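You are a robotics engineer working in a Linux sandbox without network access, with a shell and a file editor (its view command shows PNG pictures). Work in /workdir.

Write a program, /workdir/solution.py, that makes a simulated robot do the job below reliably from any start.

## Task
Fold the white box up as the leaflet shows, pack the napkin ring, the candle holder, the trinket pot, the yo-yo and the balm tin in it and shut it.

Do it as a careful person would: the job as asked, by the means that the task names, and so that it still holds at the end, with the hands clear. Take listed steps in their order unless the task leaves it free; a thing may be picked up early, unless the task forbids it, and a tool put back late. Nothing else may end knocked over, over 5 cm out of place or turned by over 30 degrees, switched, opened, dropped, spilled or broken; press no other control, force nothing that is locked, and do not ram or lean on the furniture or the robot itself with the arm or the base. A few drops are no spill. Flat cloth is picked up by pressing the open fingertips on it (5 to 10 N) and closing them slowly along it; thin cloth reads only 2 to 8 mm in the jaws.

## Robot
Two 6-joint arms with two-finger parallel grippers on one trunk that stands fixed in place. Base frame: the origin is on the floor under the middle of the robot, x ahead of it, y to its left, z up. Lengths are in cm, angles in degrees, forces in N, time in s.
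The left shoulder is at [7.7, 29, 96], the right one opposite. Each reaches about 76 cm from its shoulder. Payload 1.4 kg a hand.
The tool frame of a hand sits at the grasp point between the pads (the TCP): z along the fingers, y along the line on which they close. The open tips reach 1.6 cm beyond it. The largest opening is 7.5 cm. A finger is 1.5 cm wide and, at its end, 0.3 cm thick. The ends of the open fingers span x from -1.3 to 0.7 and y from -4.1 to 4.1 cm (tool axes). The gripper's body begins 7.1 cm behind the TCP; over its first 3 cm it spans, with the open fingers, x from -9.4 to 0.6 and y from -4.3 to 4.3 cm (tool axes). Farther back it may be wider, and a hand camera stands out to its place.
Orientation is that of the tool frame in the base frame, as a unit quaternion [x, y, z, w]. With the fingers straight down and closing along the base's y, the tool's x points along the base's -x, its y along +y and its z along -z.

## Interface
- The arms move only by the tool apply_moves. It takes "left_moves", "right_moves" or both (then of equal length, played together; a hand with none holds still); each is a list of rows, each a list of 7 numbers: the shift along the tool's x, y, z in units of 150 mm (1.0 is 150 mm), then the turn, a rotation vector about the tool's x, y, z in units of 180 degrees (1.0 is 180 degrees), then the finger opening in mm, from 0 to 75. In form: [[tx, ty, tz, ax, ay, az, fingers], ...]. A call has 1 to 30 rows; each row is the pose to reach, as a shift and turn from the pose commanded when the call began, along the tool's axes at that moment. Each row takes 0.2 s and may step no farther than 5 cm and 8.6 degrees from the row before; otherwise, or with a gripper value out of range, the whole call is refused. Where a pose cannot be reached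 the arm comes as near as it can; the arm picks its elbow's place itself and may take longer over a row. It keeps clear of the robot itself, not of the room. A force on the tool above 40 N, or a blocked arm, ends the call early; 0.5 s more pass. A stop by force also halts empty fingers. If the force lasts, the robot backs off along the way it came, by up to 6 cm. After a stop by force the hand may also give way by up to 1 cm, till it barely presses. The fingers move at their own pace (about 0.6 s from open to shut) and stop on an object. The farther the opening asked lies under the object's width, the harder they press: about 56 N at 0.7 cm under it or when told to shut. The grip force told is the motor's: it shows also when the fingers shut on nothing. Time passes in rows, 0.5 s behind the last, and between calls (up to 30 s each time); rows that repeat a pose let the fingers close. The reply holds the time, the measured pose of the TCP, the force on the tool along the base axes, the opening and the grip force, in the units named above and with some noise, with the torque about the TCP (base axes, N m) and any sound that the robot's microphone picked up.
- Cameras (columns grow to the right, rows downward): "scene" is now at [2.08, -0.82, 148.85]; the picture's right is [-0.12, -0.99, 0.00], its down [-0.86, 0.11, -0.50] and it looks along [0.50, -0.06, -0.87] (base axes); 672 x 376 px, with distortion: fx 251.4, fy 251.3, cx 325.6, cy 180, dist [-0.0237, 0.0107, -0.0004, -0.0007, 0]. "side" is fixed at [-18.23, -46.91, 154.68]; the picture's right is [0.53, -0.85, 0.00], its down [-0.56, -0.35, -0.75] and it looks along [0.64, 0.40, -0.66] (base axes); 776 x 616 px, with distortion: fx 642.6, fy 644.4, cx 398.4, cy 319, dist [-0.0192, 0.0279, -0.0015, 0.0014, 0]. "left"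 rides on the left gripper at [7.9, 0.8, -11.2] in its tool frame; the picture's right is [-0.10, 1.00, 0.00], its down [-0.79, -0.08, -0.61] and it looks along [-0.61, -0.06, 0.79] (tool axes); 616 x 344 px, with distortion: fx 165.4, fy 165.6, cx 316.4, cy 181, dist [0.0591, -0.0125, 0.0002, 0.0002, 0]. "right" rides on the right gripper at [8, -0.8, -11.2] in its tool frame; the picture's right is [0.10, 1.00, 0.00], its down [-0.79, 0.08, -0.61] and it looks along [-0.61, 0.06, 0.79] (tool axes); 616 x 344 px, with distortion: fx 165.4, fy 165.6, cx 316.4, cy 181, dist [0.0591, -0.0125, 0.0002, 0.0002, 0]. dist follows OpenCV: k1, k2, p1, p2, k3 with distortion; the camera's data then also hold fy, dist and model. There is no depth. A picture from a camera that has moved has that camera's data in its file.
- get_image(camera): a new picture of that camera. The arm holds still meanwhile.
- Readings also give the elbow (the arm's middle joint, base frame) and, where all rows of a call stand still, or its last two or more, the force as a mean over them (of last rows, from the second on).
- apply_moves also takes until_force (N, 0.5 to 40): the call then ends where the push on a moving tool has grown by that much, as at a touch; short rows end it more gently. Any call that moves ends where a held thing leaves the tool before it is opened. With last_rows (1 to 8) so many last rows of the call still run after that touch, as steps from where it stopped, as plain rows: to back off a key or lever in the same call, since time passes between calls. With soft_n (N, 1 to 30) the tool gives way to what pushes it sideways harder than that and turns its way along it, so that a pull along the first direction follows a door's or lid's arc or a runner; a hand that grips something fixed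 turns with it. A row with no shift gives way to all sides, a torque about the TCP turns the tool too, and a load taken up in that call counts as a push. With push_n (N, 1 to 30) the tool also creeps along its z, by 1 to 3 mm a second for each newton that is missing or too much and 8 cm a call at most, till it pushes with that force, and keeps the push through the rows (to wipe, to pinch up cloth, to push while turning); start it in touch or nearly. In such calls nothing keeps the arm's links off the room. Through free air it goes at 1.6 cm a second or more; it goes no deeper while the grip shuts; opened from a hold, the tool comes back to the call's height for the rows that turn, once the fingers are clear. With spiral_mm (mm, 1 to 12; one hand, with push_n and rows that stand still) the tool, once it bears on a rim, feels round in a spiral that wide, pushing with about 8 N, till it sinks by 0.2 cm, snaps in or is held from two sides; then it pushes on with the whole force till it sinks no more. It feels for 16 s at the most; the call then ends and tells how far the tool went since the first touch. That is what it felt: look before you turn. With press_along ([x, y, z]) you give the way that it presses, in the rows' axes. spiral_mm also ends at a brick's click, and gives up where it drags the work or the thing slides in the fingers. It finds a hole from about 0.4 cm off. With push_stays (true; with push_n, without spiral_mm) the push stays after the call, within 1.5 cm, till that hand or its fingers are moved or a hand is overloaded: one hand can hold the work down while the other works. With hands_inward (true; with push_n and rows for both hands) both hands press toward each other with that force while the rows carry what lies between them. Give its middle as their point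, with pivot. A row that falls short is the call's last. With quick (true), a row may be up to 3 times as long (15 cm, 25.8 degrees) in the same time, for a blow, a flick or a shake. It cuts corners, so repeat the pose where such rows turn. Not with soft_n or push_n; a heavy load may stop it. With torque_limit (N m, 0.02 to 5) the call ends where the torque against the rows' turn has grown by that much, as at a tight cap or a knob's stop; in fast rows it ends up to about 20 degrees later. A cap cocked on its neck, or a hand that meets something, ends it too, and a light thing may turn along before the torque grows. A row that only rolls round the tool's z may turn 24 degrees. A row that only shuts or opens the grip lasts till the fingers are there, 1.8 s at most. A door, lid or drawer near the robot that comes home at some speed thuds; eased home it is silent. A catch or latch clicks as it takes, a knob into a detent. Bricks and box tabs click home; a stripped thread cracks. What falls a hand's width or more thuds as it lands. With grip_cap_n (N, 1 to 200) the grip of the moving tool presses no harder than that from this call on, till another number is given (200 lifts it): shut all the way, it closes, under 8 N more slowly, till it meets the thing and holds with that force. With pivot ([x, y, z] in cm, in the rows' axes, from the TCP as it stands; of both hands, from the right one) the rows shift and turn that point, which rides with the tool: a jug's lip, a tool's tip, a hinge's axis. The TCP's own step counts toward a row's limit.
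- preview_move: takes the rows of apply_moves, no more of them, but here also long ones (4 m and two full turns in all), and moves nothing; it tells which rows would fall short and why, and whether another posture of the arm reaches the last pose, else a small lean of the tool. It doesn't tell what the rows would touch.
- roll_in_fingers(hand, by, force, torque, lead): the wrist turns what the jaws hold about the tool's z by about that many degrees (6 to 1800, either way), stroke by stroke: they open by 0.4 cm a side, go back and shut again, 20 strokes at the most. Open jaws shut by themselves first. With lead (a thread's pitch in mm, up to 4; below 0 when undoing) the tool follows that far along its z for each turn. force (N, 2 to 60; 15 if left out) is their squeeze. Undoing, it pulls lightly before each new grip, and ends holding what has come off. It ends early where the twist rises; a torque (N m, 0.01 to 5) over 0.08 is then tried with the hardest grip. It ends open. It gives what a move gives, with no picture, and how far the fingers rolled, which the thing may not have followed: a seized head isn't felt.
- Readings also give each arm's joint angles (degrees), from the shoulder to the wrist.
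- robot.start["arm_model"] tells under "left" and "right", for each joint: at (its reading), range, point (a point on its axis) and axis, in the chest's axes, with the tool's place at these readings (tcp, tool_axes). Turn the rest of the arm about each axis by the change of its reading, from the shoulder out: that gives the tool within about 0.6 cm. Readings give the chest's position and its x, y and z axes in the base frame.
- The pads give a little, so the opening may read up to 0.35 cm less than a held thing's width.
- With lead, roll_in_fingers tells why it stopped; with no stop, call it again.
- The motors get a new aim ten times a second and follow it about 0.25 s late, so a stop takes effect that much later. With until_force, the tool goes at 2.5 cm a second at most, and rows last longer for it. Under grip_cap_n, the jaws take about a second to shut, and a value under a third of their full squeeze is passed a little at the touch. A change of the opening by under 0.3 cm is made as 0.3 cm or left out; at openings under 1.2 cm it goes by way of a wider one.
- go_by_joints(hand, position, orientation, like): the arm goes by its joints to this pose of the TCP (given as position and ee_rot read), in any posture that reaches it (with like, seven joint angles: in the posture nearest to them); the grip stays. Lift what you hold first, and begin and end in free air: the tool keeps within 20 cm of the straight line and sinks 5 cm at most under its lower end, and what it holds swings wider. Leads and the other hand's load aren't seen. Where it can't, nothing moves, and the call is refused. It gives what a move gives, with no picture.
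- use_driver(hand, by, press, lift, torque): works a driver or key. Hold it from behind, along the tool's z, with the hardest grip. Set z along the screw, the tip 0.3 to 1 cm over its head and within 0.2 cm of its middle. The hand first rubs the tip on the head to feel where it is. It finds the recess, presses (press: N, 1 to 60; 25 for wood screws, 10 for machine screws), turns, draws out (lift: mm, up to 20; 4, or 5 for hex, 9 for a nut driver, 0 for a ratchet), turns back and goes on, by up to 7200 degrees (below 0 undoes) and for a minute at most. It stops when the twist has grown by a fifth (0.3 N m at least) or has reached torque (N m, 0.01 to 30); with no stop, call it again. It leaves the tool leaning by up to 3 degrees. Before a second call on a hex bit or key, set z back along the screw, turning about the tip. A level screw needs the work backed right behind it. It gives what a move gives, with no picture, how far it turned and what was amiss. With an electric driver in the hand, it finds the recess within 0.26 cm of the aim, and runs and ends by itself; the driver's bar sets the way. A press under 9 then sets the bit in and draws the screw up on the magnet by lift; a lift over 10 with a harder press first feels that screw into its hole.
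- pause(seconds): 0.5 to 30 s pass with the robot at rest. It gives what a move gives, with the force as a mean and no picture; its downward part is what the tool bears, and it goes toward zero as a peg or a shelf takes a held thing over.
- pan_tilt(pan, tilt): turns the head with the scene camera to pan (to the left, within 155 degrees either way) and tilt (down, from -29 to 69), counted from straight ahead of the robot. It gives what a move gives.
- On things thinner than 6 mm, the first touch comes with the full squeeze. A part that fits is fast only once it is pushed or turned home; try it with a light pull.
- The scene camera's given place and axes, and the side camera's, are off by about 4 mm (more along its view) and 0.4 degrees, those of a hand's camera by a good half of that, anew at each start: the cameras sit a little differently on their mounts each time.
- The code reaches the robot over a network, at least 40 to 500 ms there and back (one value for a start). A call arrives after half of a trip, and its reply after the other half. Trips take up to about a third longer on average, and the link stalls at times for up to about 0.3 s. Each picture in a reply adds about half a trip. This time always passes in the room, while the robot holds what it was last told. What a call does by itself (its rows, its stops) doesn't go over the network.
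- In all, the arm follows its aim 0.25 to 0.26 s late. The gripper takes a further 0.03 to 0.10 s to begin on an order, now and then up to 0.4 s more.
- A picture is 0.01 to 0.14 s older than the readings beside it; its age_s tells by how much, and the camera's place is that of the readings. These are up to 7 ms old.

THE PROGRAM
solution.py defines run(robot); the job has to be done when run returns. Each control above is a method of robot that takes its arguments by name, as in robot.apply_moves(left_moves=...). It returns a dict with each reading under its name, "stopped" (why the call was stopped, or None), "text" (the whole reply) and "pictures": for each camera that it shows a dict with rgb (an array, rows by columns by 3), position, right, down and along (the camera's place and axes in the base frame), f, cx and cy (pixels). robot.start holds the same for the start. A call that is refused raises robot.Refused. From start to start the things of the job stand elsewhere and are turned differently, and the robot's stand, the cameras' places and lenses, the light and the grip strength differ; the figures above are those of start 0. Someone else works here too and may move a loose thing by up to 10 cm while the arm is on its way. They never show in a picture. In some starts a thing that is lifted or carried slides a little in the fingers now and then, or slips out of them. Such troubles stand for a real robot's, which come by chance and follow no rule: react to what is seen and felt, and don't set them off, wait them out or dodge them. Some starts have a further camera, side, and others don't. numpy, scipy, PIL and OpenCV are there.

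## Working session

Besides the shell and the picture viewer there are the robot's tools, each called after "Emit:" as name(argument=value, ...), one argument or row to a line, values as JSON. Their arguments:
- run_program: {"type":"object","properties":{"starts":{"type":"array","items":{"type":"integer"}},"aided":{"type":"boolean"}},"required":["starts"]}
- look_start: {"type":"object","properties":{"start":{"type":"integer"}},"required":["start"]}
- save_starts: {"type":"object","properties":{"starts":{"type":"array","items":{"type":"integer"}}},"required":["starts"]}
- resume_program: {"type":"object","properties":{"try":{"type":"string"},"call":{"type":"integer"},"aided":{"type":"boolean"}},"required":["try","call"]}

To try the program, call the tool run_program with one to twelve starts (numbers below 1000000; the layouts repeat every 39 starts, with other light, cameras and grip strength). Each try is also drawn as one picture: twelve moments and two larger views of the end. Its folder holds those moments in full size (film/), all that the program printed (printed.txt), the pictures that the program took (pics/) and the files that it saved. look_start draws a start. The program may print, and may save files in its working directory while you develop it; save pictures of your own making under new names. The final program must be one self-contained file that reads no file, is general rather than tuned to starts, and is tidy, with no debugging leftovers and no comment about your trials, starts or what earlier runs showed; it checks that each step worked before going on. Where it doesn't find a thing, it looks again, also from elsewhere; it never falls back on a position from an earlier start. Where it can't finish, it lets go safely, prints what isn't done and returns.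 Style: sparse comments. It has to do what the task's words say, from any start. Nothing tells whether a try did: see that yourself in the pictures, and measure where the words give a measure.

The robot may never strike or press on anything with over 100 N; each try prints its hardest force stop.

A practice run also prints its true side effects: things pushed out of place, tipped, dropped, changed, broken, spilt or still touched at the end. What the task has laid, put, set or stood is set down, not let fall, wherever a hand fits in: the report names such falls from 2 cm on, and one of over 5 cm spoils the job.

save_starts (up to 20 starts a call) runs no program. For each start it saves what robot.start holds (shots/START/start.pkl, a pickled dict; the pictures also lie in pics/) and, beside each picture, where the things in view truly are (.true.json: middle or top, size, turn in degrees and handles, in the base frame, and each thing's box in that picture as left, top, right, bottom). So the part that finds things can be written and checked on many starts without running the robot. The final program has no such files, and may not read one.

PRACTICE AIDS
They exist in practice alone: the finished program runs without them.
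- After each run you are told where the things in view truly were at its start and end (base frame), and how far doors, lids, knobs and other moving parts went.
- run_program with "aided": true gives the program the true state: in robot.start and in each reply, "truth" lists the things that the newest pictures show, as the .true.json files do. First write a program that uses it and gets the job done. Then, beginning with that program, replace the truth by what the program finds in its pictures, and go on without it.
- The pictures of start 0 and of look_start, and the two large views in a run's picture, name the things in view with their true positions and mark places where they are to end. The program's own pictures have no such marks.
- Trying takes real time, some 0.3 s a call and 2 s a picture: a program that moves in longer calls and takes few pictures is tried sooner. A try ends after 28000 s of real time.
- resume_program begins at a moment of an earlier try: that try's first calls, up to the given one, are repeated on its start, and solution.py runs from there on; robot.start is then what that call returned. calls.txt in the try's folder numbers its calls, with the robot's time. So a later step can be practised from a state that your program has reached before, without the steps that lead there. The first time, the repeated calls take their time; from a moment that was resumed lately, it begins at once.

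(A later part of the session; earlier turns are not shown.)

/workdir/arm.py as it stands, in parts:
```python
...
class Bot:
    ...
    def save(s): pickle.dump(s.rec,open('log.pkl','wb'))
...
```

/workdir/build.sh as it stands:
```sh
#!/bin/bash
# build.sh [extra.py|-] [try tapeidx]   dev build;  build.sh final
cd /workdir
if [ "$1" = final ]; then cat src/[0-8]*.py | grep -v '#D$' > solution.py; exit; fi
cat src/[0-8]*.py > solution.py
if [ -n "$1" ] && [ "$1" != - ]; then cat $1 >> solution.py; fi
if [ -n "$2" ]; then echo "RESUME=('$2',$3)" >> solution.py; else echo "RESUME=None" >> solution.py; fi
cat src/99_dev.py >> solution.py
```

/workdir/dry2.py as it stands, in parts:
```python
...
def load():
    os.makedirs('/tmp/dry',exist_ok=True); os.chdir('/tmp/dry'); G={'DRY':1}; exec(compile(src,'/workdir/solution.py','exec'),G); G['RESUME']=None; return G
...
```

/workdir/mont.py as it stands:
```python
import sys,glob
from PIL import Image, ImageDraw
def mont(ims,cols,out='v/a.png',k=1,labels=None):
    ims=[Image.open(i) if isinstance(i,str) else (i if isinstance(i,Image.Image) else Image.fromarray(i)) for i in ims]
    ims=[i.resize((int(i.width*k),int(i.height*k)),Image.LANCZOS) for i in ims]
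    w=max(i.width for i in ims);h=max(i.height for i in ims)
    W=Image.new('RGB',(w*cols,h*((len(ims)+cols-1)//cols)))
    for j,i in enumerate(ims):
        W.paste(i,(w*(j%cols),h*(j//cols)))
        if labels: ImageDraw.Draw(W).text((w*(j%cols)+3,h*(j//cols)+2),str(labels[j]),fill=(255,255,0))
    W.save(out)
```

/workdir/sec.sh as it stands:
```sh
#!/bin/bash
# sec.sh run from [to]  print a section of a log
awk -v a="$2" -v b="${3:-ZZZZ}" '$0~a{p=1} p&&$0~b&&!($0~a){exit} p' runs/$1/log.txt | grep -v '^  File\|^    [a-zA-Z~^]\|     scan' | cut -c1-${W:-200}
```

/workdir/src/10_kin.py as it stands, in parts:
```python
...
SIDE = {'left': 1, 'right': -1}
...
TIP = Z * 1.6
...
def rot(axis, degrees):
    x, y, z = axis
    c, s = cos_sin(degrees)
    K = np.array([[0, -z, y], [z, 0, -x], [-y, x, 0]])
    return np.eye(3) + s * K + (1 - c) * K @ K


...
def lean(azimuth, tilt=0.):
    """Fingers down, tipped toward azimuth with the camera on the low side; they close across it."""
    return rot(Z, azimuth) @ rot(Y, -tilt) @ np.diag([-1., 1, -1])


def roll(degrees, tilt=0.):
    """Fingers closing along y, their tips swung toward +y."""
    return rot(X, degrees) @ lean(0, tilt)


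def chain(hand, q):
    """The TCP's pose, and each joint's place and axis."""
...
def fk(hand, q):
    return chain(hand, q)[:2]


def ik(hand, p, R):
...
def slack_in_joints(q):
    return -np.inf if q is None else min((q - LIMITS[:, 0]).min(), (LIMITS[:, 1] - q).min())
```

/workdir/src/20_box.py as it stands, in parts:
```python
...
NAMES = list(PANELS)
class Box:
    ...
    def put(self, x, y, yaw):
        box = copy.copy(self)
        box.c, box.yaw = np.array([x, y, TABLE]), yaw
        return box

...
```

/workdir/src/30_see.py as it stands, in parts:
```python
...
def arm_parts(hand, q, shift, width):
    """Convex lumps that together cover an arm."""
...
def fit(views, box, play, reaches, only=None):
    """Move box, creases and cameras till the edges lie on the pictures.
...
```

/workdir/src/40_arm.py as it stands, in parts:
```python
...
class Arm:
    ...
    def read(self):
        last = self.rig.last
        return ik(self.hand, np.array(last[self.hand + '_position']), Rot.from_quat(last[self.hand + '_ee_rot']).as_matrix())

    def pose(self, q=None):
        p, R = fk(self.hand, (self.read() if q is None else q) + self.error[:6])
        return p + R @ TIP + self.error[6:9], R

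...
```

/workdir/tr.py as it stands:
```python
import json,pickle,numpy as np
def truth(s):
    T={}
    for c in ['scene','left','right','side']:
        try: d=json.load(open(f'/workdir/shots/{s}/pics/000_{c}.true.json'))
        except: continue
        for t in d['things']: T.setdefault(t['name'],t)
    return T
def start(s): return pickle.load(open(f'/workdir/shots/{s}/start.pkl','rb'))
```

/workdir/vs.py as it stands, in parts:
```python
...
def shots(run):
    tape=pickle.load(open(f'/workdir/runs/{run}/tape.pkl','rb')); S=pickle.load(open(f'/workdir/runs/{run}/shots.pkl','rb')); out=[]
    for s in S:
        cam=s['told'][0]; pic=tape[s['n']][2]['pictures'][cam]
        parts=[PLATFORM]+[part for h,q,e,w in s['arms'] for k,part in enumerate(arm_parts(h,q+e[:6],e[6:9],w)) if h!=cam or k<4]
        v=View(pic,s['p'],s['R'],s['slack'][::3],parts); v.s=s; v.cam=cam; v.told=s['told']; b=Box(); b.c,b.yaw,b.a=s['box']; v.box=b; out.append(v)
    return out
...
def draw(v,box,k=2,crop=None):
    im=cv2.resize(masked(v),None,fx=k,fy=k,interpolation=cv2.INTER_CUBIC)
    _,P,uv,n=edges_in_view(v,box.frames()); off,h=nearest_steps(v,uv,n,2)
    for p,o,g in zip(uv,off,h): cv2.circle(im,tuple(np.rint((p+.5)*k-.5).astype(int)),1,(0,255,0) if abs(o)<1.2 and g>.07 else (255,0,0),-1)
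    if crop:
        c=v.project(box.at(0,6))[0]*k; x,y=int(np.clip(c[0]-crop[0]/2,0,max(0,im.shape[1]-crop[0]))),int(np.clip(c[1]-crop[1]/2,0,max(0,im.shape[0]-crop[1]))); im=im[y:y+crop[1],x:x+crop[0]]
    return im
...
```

```bash
cd /workdir; for s in 0 5 12 28; do echo "#### $s"; grep -E '^==|FAILED|!!|END|Error' runs/054_start$s/log.txt | cut -c1-110 | awk '{printf "%s ; ", $0} END{print ""}' | sed 's/ real=[0-9]*//g; s/== //g'; done
```

```text
#### 0
survey #0 t=0 ; learn left #4 t=5 ; learn right #11 t=16 ; pick trinket pot right 29 32 #20 t=29 ; shift trinket pot to [48.  -7.5] #25 t=42 ; drag 39.6 18.0 #32 t=53 ; steady right 0 0 #44 t=71 ; drag 39.6 18.0 #78 t=119 ; steady right 0 0 #88 t=130 ; learn right #127 t=178 ; learn left #141 t=201 ; drag 39.6 18.0 #161 t=230 ; pry inner #176 t=247 ; pry side R #188 t=268 ; pry side L #211 t=307 ; steady right 4 -2 #235 t=346 ; sweep side L #240 t=356 ; sweep side L #262 t=386 ; drag 39.2 18.0 #278 t=406 ; steady right -3 -2 #294 t=434 ; sweep side R #299 t=443 ; steady right 0 -5.5 #323 t=476 ; ear back ear L #330 t=484 ; ear back ear R #342 t=505 ; steady left 0 3.7 #356 t=528 ; ear front ear L #361 t=534 ; ear front ear R #373 t=555 ; front #385 t=576 ; seat #396 t=601 ;   !! stopped in row 1 (right hand): the held thing left the tool; the commanded pose is now the measured one ; drag 39.6 8.0 #411 t=625 ; steady right 0 0 #424 t=645 ; drag 39.6 8.0 #458 t=690 ; steady right 0 0 #468 t=700 ; pick balm tin right 19 33 #506 t=748 ;   FAILED Moved('the balm tin is not in the fingers') ; pick balm tin right 11 33 #519 t=773 ; pack balm tin #524 t=785 ; pick yo-yo right 21 33 #535 t=804 ; pack yo-yo #540 t=814 ; drag 39.6 8.0 #552 t=831 ; steady right 0 0 #562 t=848 ;   FAILED Failed('I cannot see the box') ; drag 39.6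 8.0 #586 t=885 ; steady right 0 0 #596 t=897 ; drag 39.6 8.0 #631 t=943 ; steady right 0 0 #641 t=953 ; pick candle holder right 17 21 #677 t=1000 ; pack candle holder #682 t=1010 ; pick napkin ring right 70 21 #693 t=1028 ; pack napkin ring #698 t=1037 ;   FAILED Moved('the napkin ring is not in the box') ;   FAILED Failed('I cannot reach the napkin ring') ;   FAILED Failed('I cannot reach the napkin ring') ;   FAILED Failed('I cannot reach the napkin ring') ;   FAILED Failed('I cannot reach the napkin ring') ;     if s.fails>globals().get('MAXFAIL',6): raise RuntimeError('too many failures') ; RuntimeError: too many failures ; END real 1524 cpu 32 ; 
#### 5
survey #0 t=0 ; learn left #3 t=4 ; learn right #10 t=15 ; pick trinket pot right 43 22 #19 t=29 ; shift trinket pot to [35.  -6.5] #24 t=41 ; pick napkin ring right 31 32 #31 t=52 ; shift napkin ring to [ 53.5 -18. ] #36 t=62 ; pick yo-yo right 38 22 #43 t=74 ; shift yo-yo to [ 39. -15.] #48 t=84 ; drag 39.6 18.5 #55 t=96 ; steady right 0 0 #67 t=114 ; learn right #99 t=158 ; learn left #113 t=183 ; pry inner #133 t=214 ; drag 39.2 18.5 #145 t=237 ; steady right 0 0 #156 t=251 ; pry side R #187 t=294 ; pry side L #209 t=334 ; steady right 4 -2 #224 t=360 ; sweep side L #229 t=370 ; steady right -3 -2 #255 t=408 ; sweep side R #262 t=417 ; drag 39.6 18.5 #286 t=451 ; steady right 0 0 #299 t=471 ; steady right 0 -5.5 #331 t=518 ; ear back ear L #336 t=528 ; ear back ear R #348 t=550 ; steady left 0 3.7 #362 t=574 ; ear front ear L #367 t=581 ; ear front ear R #379 t=603 ; front #391 t=625 ; seat #402 t=650 ;   !! left hand out of reach, approached as far as the arm can row 3 (row 3: the arm would meet the other arm;  ;   FAILED Blocked('left hand out of reach, approached as far as the arm can') ;   !! stopped in row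 15 (right hand): the held thing left the tool; the commanded pose is now the measured one ;   FAILED Failed('I cannot see the box') ;   FAILED Failed('I cannot see the box') ;   FAILED Failed('I cannot see the box') ;   FAILED Failed('I cannot see the box') ; END real 1055 cpu 21 ; 
#### 12
survey #0 t=0 ; learn left #4 t=5 ; learn right #11 t=15 ; pick balm tin right 30 32 #20 t=28 ; shift balm tin to [54.5 -6.5] #25 t=40 ; pick candle holder right 39 22 #32 t=52 ; shift candle holder to [ 53.5 -15.5] #37 t=60 ; pick trinket pot right 156 47 #44 t=72 ; shift trinket pot to [28.5 -7. ] #49 t=84 ; drag 39.6 18.5 #56 t=97 ; steady right 0 0 #68 t=117 ;   !! right hand out of reach, approached as far as the arm can row 25 (row 25: the arm would meet the other ar ;   FAILED Blocked('right hand out of reach, approached as far as the arm can') ; drag 39.6 18.5 #80 t=139 ; steady right 0 0 #88 t=151 ;   !! right hand out of reach, approached as far as the arm can row 25 (row 25: the arm would meet the other ar ;   FAILED Blocked('right hand out of reach, approached as far as the arm can') ; drag 39.6 18.5 #101 t=174 ; steady right 0 0 #110 t=186 ; drag 39.6 18.5 #143 t=235 ; steady right 0 0 #153 t=246 ; learn right #190 t=295 ; learn left #204 t=318 ; pry inner #224 t=347 ; pry side R #236 t=369 ; pry side L #259 t=408 ; steady right 4 -2 #283 t=447 ; sweep side L #288 t=456 ; drag 39.6 18.5 #309 t=485 ; steady right 4 -2 #325 t=512 ; sweep side L #330 t=522 ; steady right -3 -2 #347 t=546 ; sweep side R #354 t=554 ; steady right 0 -5.5 #379 t=588 ; ear back ear L #386 t=596 ; ear back ear R #398 t=618 ; steady left 0 3.7 #412 t=641 ; ear front ear L #417 t=647 ; ear front ear R #430 t=668 ; front #442 t=690 ; seat #453 t=714 ;   !! stopped in row 6 (right hand): the held thing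 left the tool; the commanded pose is now the measured one ;   !! left hand out of reach, approached as far as the arm can row 3 (row 3: the arm would meet the other arm;  ;   FAILED Blocked('left hand out of reach, approached as far as the arm can') ;   !! left hand out of reach, approached as far as the arm can row 1 (row 1: the arm would meet the other arm;  ; drag 39.6 18.5 #468 t=736 ;   FAILED Failed('I cannot see the box') ; drag 39.6 18.5 #483 t=758 ; steady right 0 0 #493 t=770 ;   FAILED Failed('I cannot see the box') ; drag 39.6 18.5 #528 t=816 ; steady right 0 0 #537 t=827 ; steady left 0 3.7 #572 t=875 ; front #577 t=883 ;   FAILED Failed('I cannot see the box') ; steady left 0 3.7 #590 t=907 ; front #595 t=916 ;   FAILED Failed('I cannot see the box') ;     if s.fails>globals().get('MAXFAIL',6): raise RuntimeError('too many failures') ; RuntimeError: too many failures ; END real 1287 cpu 29 ; 
#### 28
survey #0 t=0 ; learn left #4 t=6 ; learn right #11 t=18 ; pick balm tin right 31 22 #20 t=33 ; shift balm tin to [48. -7.] #25 t=46 ; drag 39.6 18.0 #32 t=58 ; steady right 0 0 #44 t=76 ; learn right #81 t=127 ; learn left #95 t=152 ; pry inner #115 t=185 ; pry side R #127 t=208 ; pry side L #150 t=250 ; steady right 4 -2 #165 t=277 ; sweep side L #170 t=287 ; sweep side L #192 t=321 ; steady right -3 -2 #209 t=347 ; sweep side R #216 t=356 ; drag 39.6 18.0 #238 t=389 ; steady right 0 0 #251 t=411 ; steady right 0 -5.5 #287 t=466 ; ear back ear L #292 t=477 ; ear back ear R #304 t=500 ; steady left 0 3.7 #318 t=525 ; ear front ear L #323 t=532 ; ear front ear R #335 t=554 ; front #347 t=577 ; seat #358 t=603 ;   !! stopped in row 4 (right hand): the held thing left the tool; the commanded pose is now the measured one ;   !! stopped in row 6 (right hand): the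 held thing left the tool; the commanded pose is now the measured one ; drag 39.6 8.0 #374 t=630 ; pick balm tin right 29 33 #397 t=664 ; pack balm tin #402 t=677 ; pick yo-yo right 14 33 #413 t=696 ; pack yo-yo #418 t=707 ; drag 39.6 8.0 #429 t=726 ; pick candle holder right 7 21 #444 t=751 ; pack candle holder #449 t=761 ; pick napkin ring right 27 21 #460 t=780 ; pack napkin ring #465 t=792 ;   FAILED Moved('the napkin ring is not in the box') ;   FAILED Failed('I cannot reach the napkin ring') ;   FAILED Failed('I cannot reach the napkin ring') ;   FAILED Failed('I cannot reach the napkin ring') ;   FAILED Failed('I cannot reach the napkin ring') ; END real 1182 cpu 21 ; 
```

```bash
cd /workdir; cat dry2.py | head -60; W=220 ./sec.sh 054_start5 '== front' '== drag' | head -50
```

```text
import sys,pickle,os,copy,numpy as np
from scipy.spatial.transform import Rotation as Rot
import tr
src=open('/workdir/solution.py').read()
class Fake:
    class Refused(Exception): pass
    def __init__(f,s):
        f.start=tr.start(s); f.start['truth']=list(tr.truth(s).values()); f.now=dict(f.start); f.now.pop('truth',0); f.pics=f.start['pictures']; f.hook=None
    def apply_moves(f,**kw):
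        r=dict(f.now); r['stopped']=None
        for h in('left','right'):
            rows=kw.get(h+'_moves'); R=Rot.from_quat(r[h+'_ee_rot']); p=np.array(r[h+'_position'])
            if not rows: continue
            assert len(rows)<=30
            A=np.array([[0]*7]+rows); assert np.linalg.norm(np.diff(A[:,:3],axis=0),axis=1).max()*15<=5,'step'
            Q=Rot.from_rotvec(A[:,3:6]*np.pi); assert np.degrees((Q[:-1].inv()*Q[1:]).magnitude()).max()<=8.6,'turn'
            r[h+'_position']=list(p+R.apply(A[-1,:3]*15)); r[h+'_ee_rot']=list((R*Q[-1]).as_quat()); r[h+'_width']=A[-1,6]/10; n=len(rows)
        r['time_s']+=n*.2+.8; f.now=r
        if f.hook: f.hook(r,kw)
        return r
    def get_image(f,camera): return dict(pictures={camera:f.pics.get(camera)})
    def pause(f,seconds): return f.now
    def pan_tilt(f,**k): return f.now
    def go_by_joints(f,**k): return f.now
def load():
    os.makedirs('/tmp/dry',exist_ok=True); os.chdir('/tmp/dry'); G={'DRY':1}; exec(compile(src,'/workdir/solution.py','exec'),G); G['RESUME']=None; return G
if __name__=='__main__':
    for s in map(int,sys.argv[1:]):
        G=load(); f=Fake(s); T=tr.truth(s)['white box']
        def find(self,*a): self.box.c[:2]=T['centre'][:2]; self.box.yaw=T['yaw']; return True
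        G['Rig'].find_box=find; G['Rig'].sight=lambda *a:0; G['Rig'].look=lambda *a:0; G['Rig'].view=lambda *a:0
        G['run'](f); t=open('log.txt').read()
        print(s,'dry ok, t=',round(f.now['time_s'])) if 'Traceback' not in t else print(s,t[-300:])
== front #391 t=625 real=979
   #393 look r 0.88/126 moved 0.20 [39.02 18.7 ] -3.6 err [-1.38  0.6 ] 1.4
     [20.  35.   3.8 30.   0. ] front 6.3 rim 11.4 inner 42.7 | r [ -2.1  -16.35   5.03] e[ 0.2  -0.54 -0.15] F[0.1, -2.9, -3.7] w0.0 39.9 
     [50.  45.   3.4 32.   2. ] front 32.9 rim 14.6 inner 58.6 | r [ -2.07 -12.83   7.44] e[ 0.23 -0.48 -0.01] F[-3.2, -7.2, 2.7] w2.01 0.2 
     [80.  50.   3.2 35.   5. ] front 69.7 rim 12.3 inner 62.2 | r [-1.94 -8.85  7.16] e[0.36 0.11 0.32] F[-3.5, -4.9, 3.7] w4.96 0.3 
     [90.  85.   3.4 35.   6.2] front 90.5 rim 12.2 inner 68.7 | r [-1.88 -6.01  5.31] e[0.42 0.73 0.92] F[-1.4, -3.8, 4.1] w6.29 0.6 
     [ 90.  110.    3.6  25.    5.2] front 90.5 rim 11.8 inner 92.6 | r [-1.58 -5.84  4.32] e[0.72 0.41 0.81] F[-1.1, -5.9, 4.9] w5.17 0.1 
     [ 90.  135.    3.6  12.    3.7] front 90.5 rim 10.6 inner 120.6 | r [-1.53 -6.28  3.43] e[0.77 0.12 0.69] F[-1.6, -5.7, 3.2] w3.57 1.6 
     shut front 90.5 rim 13.9 inner 139.1 | r [-1.59 -6.92  3.22] e[0.71 0.68 0.62] F[-1.6, -3.6, 1.2] w2.07 9.4 
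== seat #402 t=650 real=1013
  !! left hand out of reach, approached as far as the arm can row 3 (row 3: the arm would meet the other arm; short by 0.3 cm and 0.0 degrees)
  FAILED Blocked('left hand out of reach, approached as far as the arm can')
  !! stopped in row 15 (right hand): the held thing left the tool; the commanded pose is now the measured one
  poor look ('scene',) 0.0 0 [0.52 0.97 2.71]
  find 0.02 [27.85 26.05 74.  ] 36.9
  FAILED Failed('I cannot see the box')
  poor look ('scene',) 0.0 0 [0.51 0.96 2.62]
  find 0.02 [27.77 26.16 74.  ] 36.8
  FAILED Failed('I cannot see the box')
  poor look ('scene',) 0.0 1 [0.52 0.98 2.64]
  find 0.01 [27.69 30.46 74.  ] 36.9
  FAILED Failed('I cannot see the box')
  poor look ('scene',) 0.0 0 [0.5  0.96 2.69]
  find 0.02 [27.66 29.23 74.  ] 36.6
  FAILED Failed('I cannot see the box')
END real 1055 cpu 21
```

```bash
cd /workdir; for s in 0 28; do echo "#### $s"; awk '/^== drag/{p=1} /^== (learn|pry|pick|ear|sweep|front)/{p=0} p' runs/054_start$s/log.txt | grep -v 'scan\|holds' | cut -c1-150 | head -62; done
```

```text
#### 0
== drag 39.6 18.0 #32 t=53 real=78
   #36 look l 0.96/162 moved 0.75 [46.47 22.86] -25.2 err [0.67 0.66] -0.2
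   #44 look s l 0.97/361 moved 0.50 [39.77 18.1 ] -24.0 err [-0.03  0.4 ] 0.0
     slid | l [ 0.29 16.61  0.29] e[ 1.52  1.94 -0.01] F[6.8, 3.4, 11.5] w0.0 39.5 
== steady right 0 0 #44 t=71 real=120
   #46 look r 0.99/156 moved 0.25 [39.6  18.18] -23.7 err [-0.2   0.48] 0.3
  poor look ('scene', 'left') 0.12 35 [0.02 0.02 0.25]
  find 0.99 [39.22 18.83 74.  ] -17.4
   #54 look s l 0.93/270 moved 0.23 [39.09 18.94] -17.2 err [-0.11  0.54] 0.8
     slid | l [-3.8  15.47  0.22] e[ 4.65  1.98 -0.08] F[9.2, -0.8, 10.3] w0.0 39.7 
  poor look ('scene', 'left') 0.44 136 [0.   0.   0.04]
  find 0.99 [38.63 19.31 74.  ] -9.5
   #59 look s l 0.94/305 moved 0.16 [38.48 19.3 ] -9.4 err [-0.12  0.4 ] 0.6
     slid | l [-5.75 14.48  0.28] e[ 5.28  2.1  -0.02] F[9.1, 4.4, 10.1] w0.0 39.7 
   #63 look s l 0.90/283 moved 1.39 [38.21 19.38] -4.4 err [-0.19  0.38] 0.6
     slid | l [-6.65 14.    0.26] e[ 5.85  2.   -0.04] F[10.3, 5.1, 12.6] w0.0 39.3 
   #71 look s l 0.98/390 moved 3.68 [36.5  17.27] -2.4 err [0.1  0.47] 0.6
     slid | l [-6.18 14.02  0.31] e[-1.01  1.08  0.01] F[-3.2, 1.9, 10.1] w0.0 39.4 
   #76 look s l 0.99/403 moved 1.49 [38.95 17.31] -4.6 err [0.05 0.51] 0.4
     slid | l [-5.83 14.21  0.32] e[-1.36 -0.52  0.02] F[2.6, -2.1, 7.8] w0.0 38.8 
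== drag 39.6 18.0 #78 t=119 real=221
   #80 look l 0.98/159 moved 0.16 [38.99 17.47] -4.6 err [0.09 0.67] 0.4
   #88 look s l 0.98/352 moved 0.60 [39.13 17.66] -4.7 err [0.03 0.56] 0.3
     slid | l [ 0.11 17.26  0.28] e[-1.34 -1.13 -0.02] F[-6.4, -4.2, 8.6] w0.0 40.0 
== steady right 0 0 #88 t=130 real=241
   #90 look r 0.99/168 moved 0.31 [38.91 17.62] -4.4 err [-0.19  0.42] 0.6
   #98 look s l 0.96/277 moved 1.38 [39.07 17.84] -4.5 err [-0.03  0.64] 0.5
     slid | l [-0.03 17.27  0.25] e[ 2.11 -0.77 -0.05] F[6.3, -4.5, 12.8] w0.0 39.4 
   #103 look s l 0.92/263 moved 1.05 [38.93 18.  ] -3.3 err [-0.17  0.5 ] 0.7
     slid | l [-0.42 17.31  0.22] e[ 4.25 -0.35 -0.08] F[8.4, -2.7, 9.8] w0.0 39.5 
   #108 look s l 0.92/262 moved 0.66 [38.74 18.22] -1.5 err [-0.16  0.52] 0.5
     slid | l [-0.65 17.3   0.2 ] e[ 5.12  0.08 -0.1 ] F[5.8, 0.3, 11.5] w0.0 39.4 
   #116 look s l 0.96/365 moved 1.92 [37.91 18.33] -0.7 err [-0.09  0.43] 0.3
     slid | l [-0.46 17.13  0.28] e[ 1.94  0.22 -0.02] F[2.0, 0.8, 15.2] w0.0 38.8 
   #121 look s l 0.97/335 moved 1.30 [38.43 17.94] -1.2 err [0.03 0.44] 0.8
     slid | l [-0.12 16.95  0.32] e[-1.66  0.39  0.02] F[-6.2, 1.4, 7.0] w0.0 39.4 
   #126 look s 1.00/300 moved 0.10 [38.38 17.92] -1.1 err [-0.02  0.42] 0.9
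  sight scene 1.0 300 [0.39 0.53 0.39 0.34 0.32 0.16]
     misfit before [-0.12 -0.01 -0.62 -0.06  1.13 -0.08] rms 0.42
== drag 39.6 18.0 #161 t=230 real=427
   #163 look l 0.97/181 moved 0.16 [38.24 18.21] -0.6 err [-0.16  0.71] 1.4
   #171 look s l 0.97/336 moved 0.82 [38.98 18.12] -1.3 err [-0.22  0.62] 0.7
     slid | l [ 0.32 16.97  0.17] e[-1.75  0.02 -0.13] F[-6.7, -0.9, 6.5] w0.0 41.4 
   #174 look s l 0.97/336 moved 0.33 [39.43 18.12] -1.8 err [-0.17  0.62] 1.2
     slid | l [ 0.37 16.95  0.2 ] e[-1.74  0.1  -0.1 ] F[-7.2, 0.2, 6.5] w0.0 41.6 
== drag 39.2 18.0 #278 t=406 real=705
   #283 look l 0.98/232 moved 0.53 [41.18 18.71] -2.2 err [-0.12  0.91] 0.8
   #291 look s l 0.87/459 moved 0.33 [39.35 17.93] -1.5 err [-0.35  0.63] 1.5
     slid | l [-0.22 17.04  0.16] e[ 2.33  0.91 -0.14] F[6.4, 1.6, 9.1] w0.0 42.7 
== steady right -3 -2 #294 t=434 real=734
   #296 look r 0.97/152 moved 0.15 [39.27 18.03] -1.5 err [-0.43  0.73] 1.5
== drag 39.6 8.0 #411 t=625 real=1000
   #416 look l 0.87/312 moved 0.64 [39.88 18.79] -3.2 err [-0.12  0.79] 0.8
   #424 look s l 0.72/366 moved 2.41 [38.54  9.45] -5.6 err [-0.06  0.55] 1.4
     slid | l [ 0.11 15.52  0.14] e[-0.88  1.44 -0.16] F[-4.6, 2.6, 9.2] w0.0 40.6 
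== steady right 0 0 #424 t=645 real=1023
   #426 look r 0.91/105 moved 0.21 [38.42  9.53] -5.4 err [-0.18  0.63] 1.6
  poor look ('scene', 'left') 0.59 256 [0.   0.   0.03]
  find 0.73 [38.59  9.5  74.  ] -5.4
   #434 look s l 0.77/335 moved 0.30 [38.38  9.44] -5.7 err [-0.22  0.54] 1.3
     slid | l [-0.14 15.52  0.14] e[ 2.68  1.46 -0.16] F[7.5, 3.0, 12.0] w0.0 41.1 
   #439 look s l 0.67/282 moved 1.39 [38.25  9.56] -4.8 err [-0.35  0.66] 2.2
#### 28
== drag 39.6 18.0 #32 t=58 real=84
   #36 look l 0.98/237 moved 0.36 [39.84 22.35] 7.8 err [-0.46  0.45] -0.2
   #44 look s l 0.98/336 moved 0.98 [39.06 18.5 ] 6.8 err [-0.54  0.1 ] -0.2
     slid | l [ 0.1  16.14  0.26] e[ 0.2   1.4  -0.04] F[-2.9, 2.1, 9.0] w0.0 38.2 
== steady right 0 0 #44 t=76 real=118
   #46 look r 0.99/167 moved 0.30 [38.83 18.54] 7.1 err [-0.77  0.24] 0.1
   #54 look s l 0.99/214 moved 1.94 [39.16 18.64] 6.4 err [-0.54  0.24] 0.4
     slid | l [ 2.   15.34  0.31] e[-2.52  0.5   0.01] F[-7.6, -1.2, 5.6] w0.0 37.9 
   #58 look s l 0.99/223 moved 1.47 [39.3  18.68] 5.3 err [-0.6   0.08] 0.3
     slid | l [ 3.37 15.05  0.34] e[-2.81  0.41  0.04] F[-8.4, 0.3, 6.5] w0.0 37.6 
   #62 look s l 0.99/229 moved 1.27 [39.43 18.75] 4.5 err [-0.57  0.15] 0.5
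     slid | l [ 4.51 14.67  0.35] e[-2.96  0.43  0.05] F[-9.1, 0.6, 7.5] w0.0 37.7 
   #70 look s l 1.00/307 moved 0.72 [39.88 18.48] 3.8 err [-0.62  0.08] -0.2
     slid | l [ 4.5  14.54  0.3 ] e[-1.77  1.4   0.  ] F[2.6, 4.4, 11.4] w0.0 37.5 
   #75 look s l 1.00/315 moved 0.31 [39.83 18.02] 3.5 err [-0.57  0.12] 0.5
     slid | l [ 4.45 14.49  0.29] e[-0.92  1.74 -0.01] F[3.3, 6.3, 9.5] w0.0 38.3 
   #80 look s 1.00/302 moved 0.05 [39.79 18.05] 3.5 err [-0.61  0.15] 0.5
  sight scene 1.0 302 [0.32 0.49 0.32 0.31 0.26 0.15]
     misfit before [ 0.06 -0.11 -0.18 -0.04  0.26 -0.13] rms 0.25
== drag 39.6 18.0 #238 t=389 real=663
   #243 look l 0.97/253 moved 0.67 [41.11 18.64] 2.6 err [-0.69  0.44] 0.6
   #251 look s l 0.88/501 moved 0.84 [40.41 18.22] 2.6 err [-0.89  0.12] 0.6
     slid | l [-0.34 16.9   0.08] e[ 2.93  0.65 -0.22] F[6.5, 2.4, 12.7] w0.0 38.6 
== steady right 0 0 #251 t=411 real=688
   #253 look r 0.99/172 moved 0.20 [40.46 18.38] 2.7 err [-0.84  0.28] 0.7
   #261 look s l 0.86/384 moved 0.80 [40.48 18.22] 2.6 err [-0.82  0.12] 0.6
     slid | l [-0.12 16.92  0.09] e[ 1.16  0.68 -0.21] F[0.2, 1.5, 13.6] w0.0 37.9 
   #266 look s l 0.85/359 moved 0.71 [40.57 18.2 ] 2.5 err [-0.73  0.1 ] 0.5
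     slid | l [ 0.04 16.93  0.09] e[-0.53  0.75 -0.21] F[-4.0, 2.6, 10.6] w0.0 37.1 
   #271 look s l 0.85/348 moved 0.70 [40.64 18.23] 2.5 err [-0.66  0.13] 0.5
     slid | l [ 0.13 16.89  0.17] e[-2.43  0.73 -0.13] F[-7.8, 1.3, 6.6] w0.0 38.0 
   #279 look s l 0.88/477 moved 1.06 [40.64 18.18] 2.5 err [-0.76  0.18] 0.5
     slid | l [ 0.04 16.81  0.14] e[ 0.48  1.08 -0.16] F[5.0, 4.1, 9.6] w0.0 37.5 
   #284 look s l 0.88/493 moved 0.72 [40.29 18.01] 2.6 err [-0.81  0.11] 0.6
     slid | l [-0.2  16.8   0.12] e[ 2.51  1.29 -0.18] F[6.2, 3.2, 11.9] w0.0 38.3 
== steady right 0 -5.5 #287 t=466 real=766
   #289 look r 0.99/219 moved 0.30 [40.19 18.25] 2.7 err [-0.91  0.35] 0.7
== drag 39.6 8.0 #374 t=630 real=989
   #379 look l 0.82/263 moved 0.57 [40.73 18.68] 1.4 err [-0.67  0.38] 0.4
   #387 look s l 0.80/408 moved 2.02 [39.04  9.61] 0.2 err [-0.66  0.11] 0.2
     slid | l [-0.16 15.41  0.14] e[-0.49  1.68 -0.16] F[-2.6, 4.5, 8.8] w0.0 35.3 
   #392 look s l 0.79/400 moved 0.73 [39.03  8.21] -0.3 err [-0.67  0.11] 0.7
     slid | l [-0.06 15.2   0.2 ] e[-1.57  1.59 -0.1 ] F[-1.1, 2.4, 10.1] w0.0 35.0 
   #397 scene balm tin [48.06 -7.08 74.  ] 0.85 err [-0.14  0.12] in box [  8.77 -15.15   0.7 ] tilt 0
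   #397 scene yo-yo [ 55.24 -17.34  74.  ] 0.82 err [-0.46  0.26] in box [ 16.45 -25.42   0.9 ] tilt 0
   #397 scene candle holder [ 39.58 -25.58  74.  ] 0.68 err [-0.02 -0.18] in box [  0.48 -33.5    0.8 ] tilt 0
   #397 scene napkin ring [ 40.24 -12.92  74.  ] 0.78 err [-0.56  0.08] in box [  1.47 -21.08   0.8 ] tilt 0
   #397 scene trinket pot [31.58 -9.92 74.  ] 0.80 err [-0.62 -0.02] in box [ -7.18 -18.13   0.9 ] tilt 0
== drag 39.6 8.0 #429 t=726 real=1083
   #432 look l 0.83/239 moved 0.24 [39.81  9.77] 1.6 err [-0.59  0.27] 0.6
   #440 look s l 0.76/399 moved 0.43 [39.38  8.33] 1.5 err [-0.62  0.03] 0.5
     slid | l [-0.06 16.56  0.13] e[-0.05  1.59 -0.17] F[-1.6, 4.5, 8.7] w0.0 35.4 
```

```bash
cd /workdir; ./build.sh; for o in None "(0,0,-3.9)" "(0,0,3.9)"; do echo "OFF $o"; OFF=$o ONLY= LIMIT=3.5 python dry3.py 28 | grep 'self' | sed 's/\(lim\|leaf\|plat\|table\|box\|thing\) [-0-9.]*([^)]*) *//g'; done
python - <<'E'
import pickle,glob,numpy as np
exec(open('/workdir/vs.py').read())
for r in sorted(glob.glob('/workdir/runs/054*')):
    S=pickle.load(open(r+'/shots.pkl','rb')); s=[x for x in S if x['tag'].startswith('ear front')][-1]
    for h,q,e,w in s['arms']: print(r[-3:],h,e[:9],'tip shift',fk(h,q+e[:6])[0]+e[6:9]-fk(h,q)[0])
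E
```

```text
OFF None
  seat                   hands 1.0() self 1.1()
OFF (0,0,-3.9)
  seat                   hands 1.0() self 1.0()
OFF (0,0,3.9)
  seat                   hands 1.0() self 1.2()
rt0 left [-1.26 -0.71  1.11  0.87 -1.02 -3.86  0.29 -0.06 -0.18] tip shift [-0.21  0.46 -0.05]
rt0 right [ 1.26  0.19  0.05 -2.74  0.5  -4.38 -0.49  0.2   0.21] tip shift [-0.21  1.43  0.51]
t12 left [-1.13 -0.47  1.14  1.15 -0.29  2.84  0.33  0.14 -0.13] tip shift [-0.93  0.79 -0.23]
t12 right [ 0.44  0.1   0.26 -1.96 -1.62 -2.29 -0.3  -0.12  0.19] tip shift [-0.37  0.8   0.42]
t28 left [-0.41 -0.64  1.32  0.91  0.93  2.13  0.17  0.05 -0.06] tip shift [-1.03  0.64 -0.23]
t28 right [ 1.34 -0.05  0.18  0.88  3.53  2.59 -0.08  0.01  0.13] tip shift [-0.72  0.08 -0.36]
rt5 left [-0.93 -0.56  2.04  1.49  1.16  0.05  0.26 -0.29  0.06] tip shift [-1.54  0.72 -0.37]
rt5 right [ 1.34  0.19  0.5   0.59  1.92 -1.08 -0.21  0.18  0.19] tip shift [-1.    0.31 -0.51]
```

```bash
cd /workdir; cat > geo.py <<'E'
import glob,numpy as np
from scipy.spatial import cKDTree
for f in sorted(glob.glob('/workdir/src/[0-3]*.py')): exec(compile(open(f).read(),f,'exec'))
np.set_printoptions(precision=2,suppress=True,linewidth=170)
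SELF=[(0,.8,.3,5),(1,8.2,7.1,2.9),(2,1.5,.5,3),(3,-3.5,-5.8,6.7),(3,8.8,-12,1),(0,-23.8,1.6,9.3),(0,-5.5,-.7,4),(1,5.8,6.7,3.1),(2,-4.5,-2.4,3.6)]
SR=np.array([v[3] for v in SELF]); SK=np.array([v[0]==3 for v in SELF])
def spheres(h,q):
    p,R,J,_=chain(h,q); sg=SIDE[h]; A=rot(Z,-sg*q[0])@rot(Y,q[1]+q[2]-90); W=A@rot(Y,q[3]); V=W@rot(Z,sg*(q[4]-90))
    F=[(A,J[3]),(W,J[3]),(V,J[4]),(R,p)]; return np.array([F[k][1]+F[k][0]@[x,0,z] for k,x,z,r in SELF])
def Q(h,p,R): return ik(h,p-R@TIP,R)
def pair(ql,qr,wl=0,wr=0):
    s=(np.linalg.norm(spheres('left',ql)[:,None]-spheres('right',qr)[None],axis=2)-SR[:,None]-SR[None]+50*(SK[:,None]&SK[None])).min()
    L,R=np.concatenate(arm_parts('left',ql,0,wl)),np.concatenate(arm_parts('right',qr,0,wr))
    return s,cKDTree(L).query(R)[0].min()
def leafx(h,q,w=0):
    parts=arm_parts(h,q,0,w); P=np.concatenate(parts[:6]+parts[8:]); return (P[:,0]-(P[:,2]-74)*.42).max()
def mk(x,y,yaw,**a):
    b=Box(); b=b.put(x,y,yaw); b.a=dict(b.a,**a); return b
E
cat > /tmp/s1.py <<'E'
exec(open('/workdir/geo.py').read())
out=[]
for az in (-135,-120,-105,-90,-75,-60,-45,-30):
  for tilt in (-8,0,4,10,16):
    for side in (0,6,12):
      m=[]
      for x,y,yaw in ((38.2,17,-4),(41,17,4),(38.2,22,4),(41,22,-4),(41,17,-4)):
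        b=mk(x,y,yaw); qr=Q('right',*b.pose(-2.3,-7.4,2.5,roll(0,40)))
        for z in (5.2,7.2):
          ql=Q('left',*b.pose(5.6,-7.35,z,rot(Y,side)@lean(az,tilt)))
          if ql is None: m.append((-9,-9,-9,99)); continue
          m.append((*pair(ql,qr,0,1.4),slack_in_joints(ql),leafx('left',ql)-x))
      m=np.array(m); out.append((az,tilt,side,*m[:,:3].min(0),m[:,3].max()))
out=np.array(out); good=out[(out[:,5]>3)]
print(good[np.argsort(-np.minimum(good[:,3],good[:,4]+1))][:25]); print(out[(out[:,0]==-90)&(out[:,1]==4)])
E
python /tmp/s1.py
```

```text
[[-105.     16.     12.      4.26    3.13    6.85   10.65]
 [ -90.     16.     12.      5.      2.64   13.22   10.37]
 [ -45.     10.     12.      3.72    2.61   14.14   11.28]
 [ -90.     10.     12.      3.52    2.91    8.57   10.53]
 [-105.     10.     12.      3.46    2.7     5.85   10.24]
 [ -75.     10.     12.      3.59    2.36   11.     10.81]
 [ -75.     16.     12.      5.58    2.34   18.76   10.06]
 [ -60.     10.     12.      3.66    2.29   12.97   11.06]
 [ -45.      4.      6.      3.1     2.43   12.93   10.99]
 [-105.     16.      6.      6.16    2.07   19.05    8.48]
 [ -90.     10.      6.      5.79    1.88   20.76    8.33]
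 [ -90.      4.      6.      4.36    1.84   14.96    8.56]
 [ -90.      0.      6.      3.26    1.82   10.39    8.75]
 [ -45.     16.     12.      3.35    1.81   26.19   10.24]
 [-120.     10.     12.      3.41    1.78    3.03   10.35]
 [ -60.     16.     12.      5.99    1.74   23.16    9.78]
 [ -60.      4.      6.      3.52    1.74   13.46   10.14]
 [ -90.     16.      6.      6.47    1.72   24.83    8.14]
 [ -75.      4.      6.      3.88    1.67   14.18    9.38]
 [ -75.     16.      6.      6.74    1.6    29.94    7.82]
 [ -45.     10.      6.      2.63    1.52   25.88    9.92]
 [-105.     10.      6.      5.75    1.51   18.13    8.08]
 [-120.     16.      6.      5.81    1.41   12.94   10.01]
 [ -75.     10.      6.      5.83    1.37   23.1     8.57]
 [ -60.      0.      0.      4.12    1.34   17.58    9.33]]
[[-90.     4.     0.     4.86   0.83  25.83   6.39]
 [-90.     4.     6.     4.36   1.84  14.96   8.56]
 [-90.     4.    12.     1.7    2.31   1.1   10.72]]
```

```bash
cd /workdir; cat > /tmp/s2.py <<'E'
exec(open('/workdir/geo.py').read())
def show(tag,L,R):
    m=[]
    for x,y,yaw in ((38.2,17,-4),(41,17,4),(38.2,22,4),(41,22,-4),(41,17,-4)):
        b=mk(x,y,yaw); qr=Q('right',*b.pose(*R)); ql=Q('left',*b.pose(*L)); m.append((*pair(ql,qr,0,1.4),slack_in_joints(ql)) if ql is not None else (-9,-9,-9))
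    print(tag,np.min(m,0))
R=(-2.3,-7.4,2.5,roll(0,40))
for L in [(0,3.7,.6,lean(-88,31)),(0,3.7,4,lean(-88,31)),(0,3.7,8,lean(-88,31)),(0,6,5,lean(-88,31)),(0,8,8,lean(-88,31)),(3,6,6,lean(-88,31)),(3,8,8,lean(-88,31)),(7,5,9,lean(-88,31)),(7,7,9,lean(-88,31)),(7,4,9,lean(-90,4)),(7,4,11,lean(-90,4)),(7,0,9,lean(-90,4)),(7,4,9,rot(Y,6)@lean(-90,8)),(5.6,-7.35,7.2,rot(Y,6)@lean(-90,8))]: show(L[:3],L,R)
print()
for L in [(0,3.7,.6,lean(-88,31)),(2,3.7,.6,lean(-88,31)),(2,4.5,.6,lean(-88,31))]:
  for R in [(-2.3,-7.4,2.5,roll(0,40)),(-2.3,-8.85,7.2,roll(35,40)),(-2.3,-6,5.3,roll(35,40)),(-2.3,-6.3,3.4,roll(12,40)),(-2.3,-7.4,12,roll(0,40))]: show((L[:3],R[:3]),L,R)
E
python /tmp/s2.py; python - <<'E'
import pickle,numpy as np
for r,n in (('5',404),('12',456)):
    t=pickle.load(open(f'/workdir/runs/054_start{r}/tape.pkl','rb'))
    for k in range(n-3,n+4): print(r,k,t[k][0],{a:len(b) for a,b in t[k][1].items() if 'moves' in a},t[k][2].get('left_position'),[x for x in t[k][2] if 'reach' in x])
E
```

```text
(0, 3.7, 0.6) [ 5.52  2.73 23.21]
(0, 3.7, 4) [ 3.3   1.44 23.21]
(0, 3.7, 8) [ 1.04  0.17 23.21]
(0, 6, 5) [ 3.84  2.73 18.95]
(0, 8, 8) [ 3.78  3.75 15.35]
(3, 6, 6) [ 5.31  4.31 19.83]
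(3, 8, 8) [ 5.73  5.3  16.48]
(7, 5, 9) [ 6.77  6.52 22.35]
(7, 7, 9) [ 7.82  7.59 19.27]
(7, 4, 9) [ 5.29  4.3  27.44]
(7, 4, 11) [ 4.73  5.65 23.58]
(7, 0, 9) [ 5.01  4.11 26.02]
(7, 4, 9) [ 6.11  5.7  17.72]
(5.6, -7.35, 7.2) [ 6.01  2.9  19.08]

((0, 3.7, 0.6), (-2.3, -7.4, 2.5)) [ 5.52  2.73 23.21]
((0, 3.7, 0.6), (-2.3, -8.85, 7.2)) [12.93  7.92 23.21]
((0, 3.7, 0.6), (-2.3, -6, 5.3)) [10.62  5.97 23.21]
((0, 3.7, 0.6), (-2.3, -6.3, 3.4)) [ 7.69  3.7  23.21]
((0, 3.7, 0.6), (-2.3, -7.4, 12)) [ 4.02  5.34 23.21]
((2, 3.7, 0.6), (-2.3, -7.4, 2.5)) [ 6.58  2.95 23.59]
((2, 3.7, 0.6), (-2.3, -8.85, 7.2)) [13.43  8.36 23.59]
((2, 3.7, 0.6), (-2.3, -6, 5.3)) [11.18  6.38 23.59]
((2, 3.7, 0.6), (-2.3, -6.3, 3.4)) [ 8.72  4.3  23.59]
((2, 3.7, 0.6), (-2.3, -7.4, 12)) [ 4.84  5.73 23.59]
((2, 4.5, 0.6), (-2.3, -7.4, 2.5)) [ 7.18  3.71 22.18]
((2, 4.5, 0.6), (-2.3, -8.85, 7.2)) [14.2   9.1  22.18]
((2, 4.5, 0.6), (-2.3, -6, 5.3)) [11.92  7.09 22.18]
((2, 4.5, 0.6), (-2.3, -6.3, 3.4)) [ 9.44  5.03 22.18]
((2, 4.5, 0.6), (-2.3, -7.4, 12)) [ 5.11  6.33 22.18]
5 401 apply_moves {'right_moves': 7} [40.49, 22.5, 75.91] []
5 402 apply_moves {'right_moves': 14} [40.49, 22.49, 75.91] []
5 403 apply_moves {'right_moves': 6} [40.49, 22.49, 75.91] []
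5 404 apply_moves {'left_moves': 1} [40.64, 22.26, 76.26] []
5 405 apply_moves {'left_moves': 3} [41.1, 22.15, 83.57] ['left hand out of reach, approached as far as the arm can']
5 406 apply_moves {'left_moves': 4} [40.76, 22.17, 83.64] []
5 407 apply_moves {'left_moves': 3} [40.85, 23.83, 86.42] []
12 453 apply_moves {'right_moves': 14} [41.07, 23.26, 75.8] []
12 454 apply_moves {'right_moves': 6} [41.23, 23.17, 76.01] []
12 455 apply_moves {'left_moves': 1, 'right_moves': 1} [40.82, 23.26, 75.68] []
12 456 apply_moves {'left_moves': 1} [41.23, 23.1, 76.06] []
12 457 apply_moves {'left_moves': 3} [41.46, 23.16, 82.5] ['left hand out of reach, approached as far as the arm can']
12 458 apply_moves {'left_moves': 4} [41.21, 23.16, 82.52] []
12 459 apply_moves {'left_moves': 4} [41.19, 23.22, 82.73] ['left hand out of reach, approached as far as the arm can']
```

```bash
cd /workdir; cat > /tmp/l1.py <<'E'
exec(open('/workdir/vs.py').read())
V=shots('054_start28')
TR={'front':'front wall','rim':'wall top','inner':'inner wall','back':'back wall','lid':'lid','flap':'lid flap','side L':'left side','side R':'right side','front ear L':'left front ear','front ear R':'right front ear','back ear L':'left back ear','back ear R':'right back ear','wing L':'left lid wing','wing R':'right lid wing'}
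sel=[v for v in V if 376<v.s['n']<398]
ims=[]
for v in sel:
    print(v.s['n'],v.cam,v.s['tag'],end=' ')
    for ang in ({},{'rim':90,'inner':90}):
        b=copy.deepcopy(v.box); b.a.update(ang); w=copy.copy(v)
        sh,c,H=fit([w],b,np.r_[1,1,2,[2. if abs(b.a[n])>3 else .2 for n in NAMES[1:]]],[8,5,3,2]); print(round(sh,2),c,round(b.yaw-v.s['T']['white box']['yaw'],1),end=' | ')
    print()
    if v.s['n'] in (379,397): ims.append(draw(w,b,3 if v.cam=='scene' else 2,(700,600)))
print({n:(round(v.box.a[n]),v.s['T'][TR[n]].get('now')) for n in NAMES[1:]})
from PIL import Image
Image.fromarray(np.hstack(ims)).save('/workdir/v/a.png')
E
python /tmp/l1.py
```

```text
379 left drag 39.6 8.0 0.82 263 0.4 | 0.78 260 0.5 | 
386 scene drag 39.6 8.0 0.83 251 0.5 | 0.83 251 0.5 | 
387 left drag 39.6 8.0 0.52 96 0.6 | 0.38 79 1.0 | 
391 scene drag 39.6 8.0 0.83 250 0.9 | 0.83 250 0.9 | 
392 left drag 39.6 8.0 0.81 151 0.5 | 0.81 151 0.5 | 
397 scene drag 39.6 8.0 0.84 288 0.8 | 0.84 287 0.8 | 
{'front': (90, 89.4), 'rim': (81, 89.6), 'inner': (98, 89.5), 'back': (0, -0.0), 'lid': (0, 0.0), 'flap': (0, 0.3), 'side L': (91, 90.4), 'front ear L': (83, 89.6), 'back ear L': (84, 88.6), 'wing L': (0, 0.5), 'side R': (89, 89.9), 'front ear R': (88, 89.6), 'back ear R': (88, 89.1), 'wing R': (0, 0.4)}
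```

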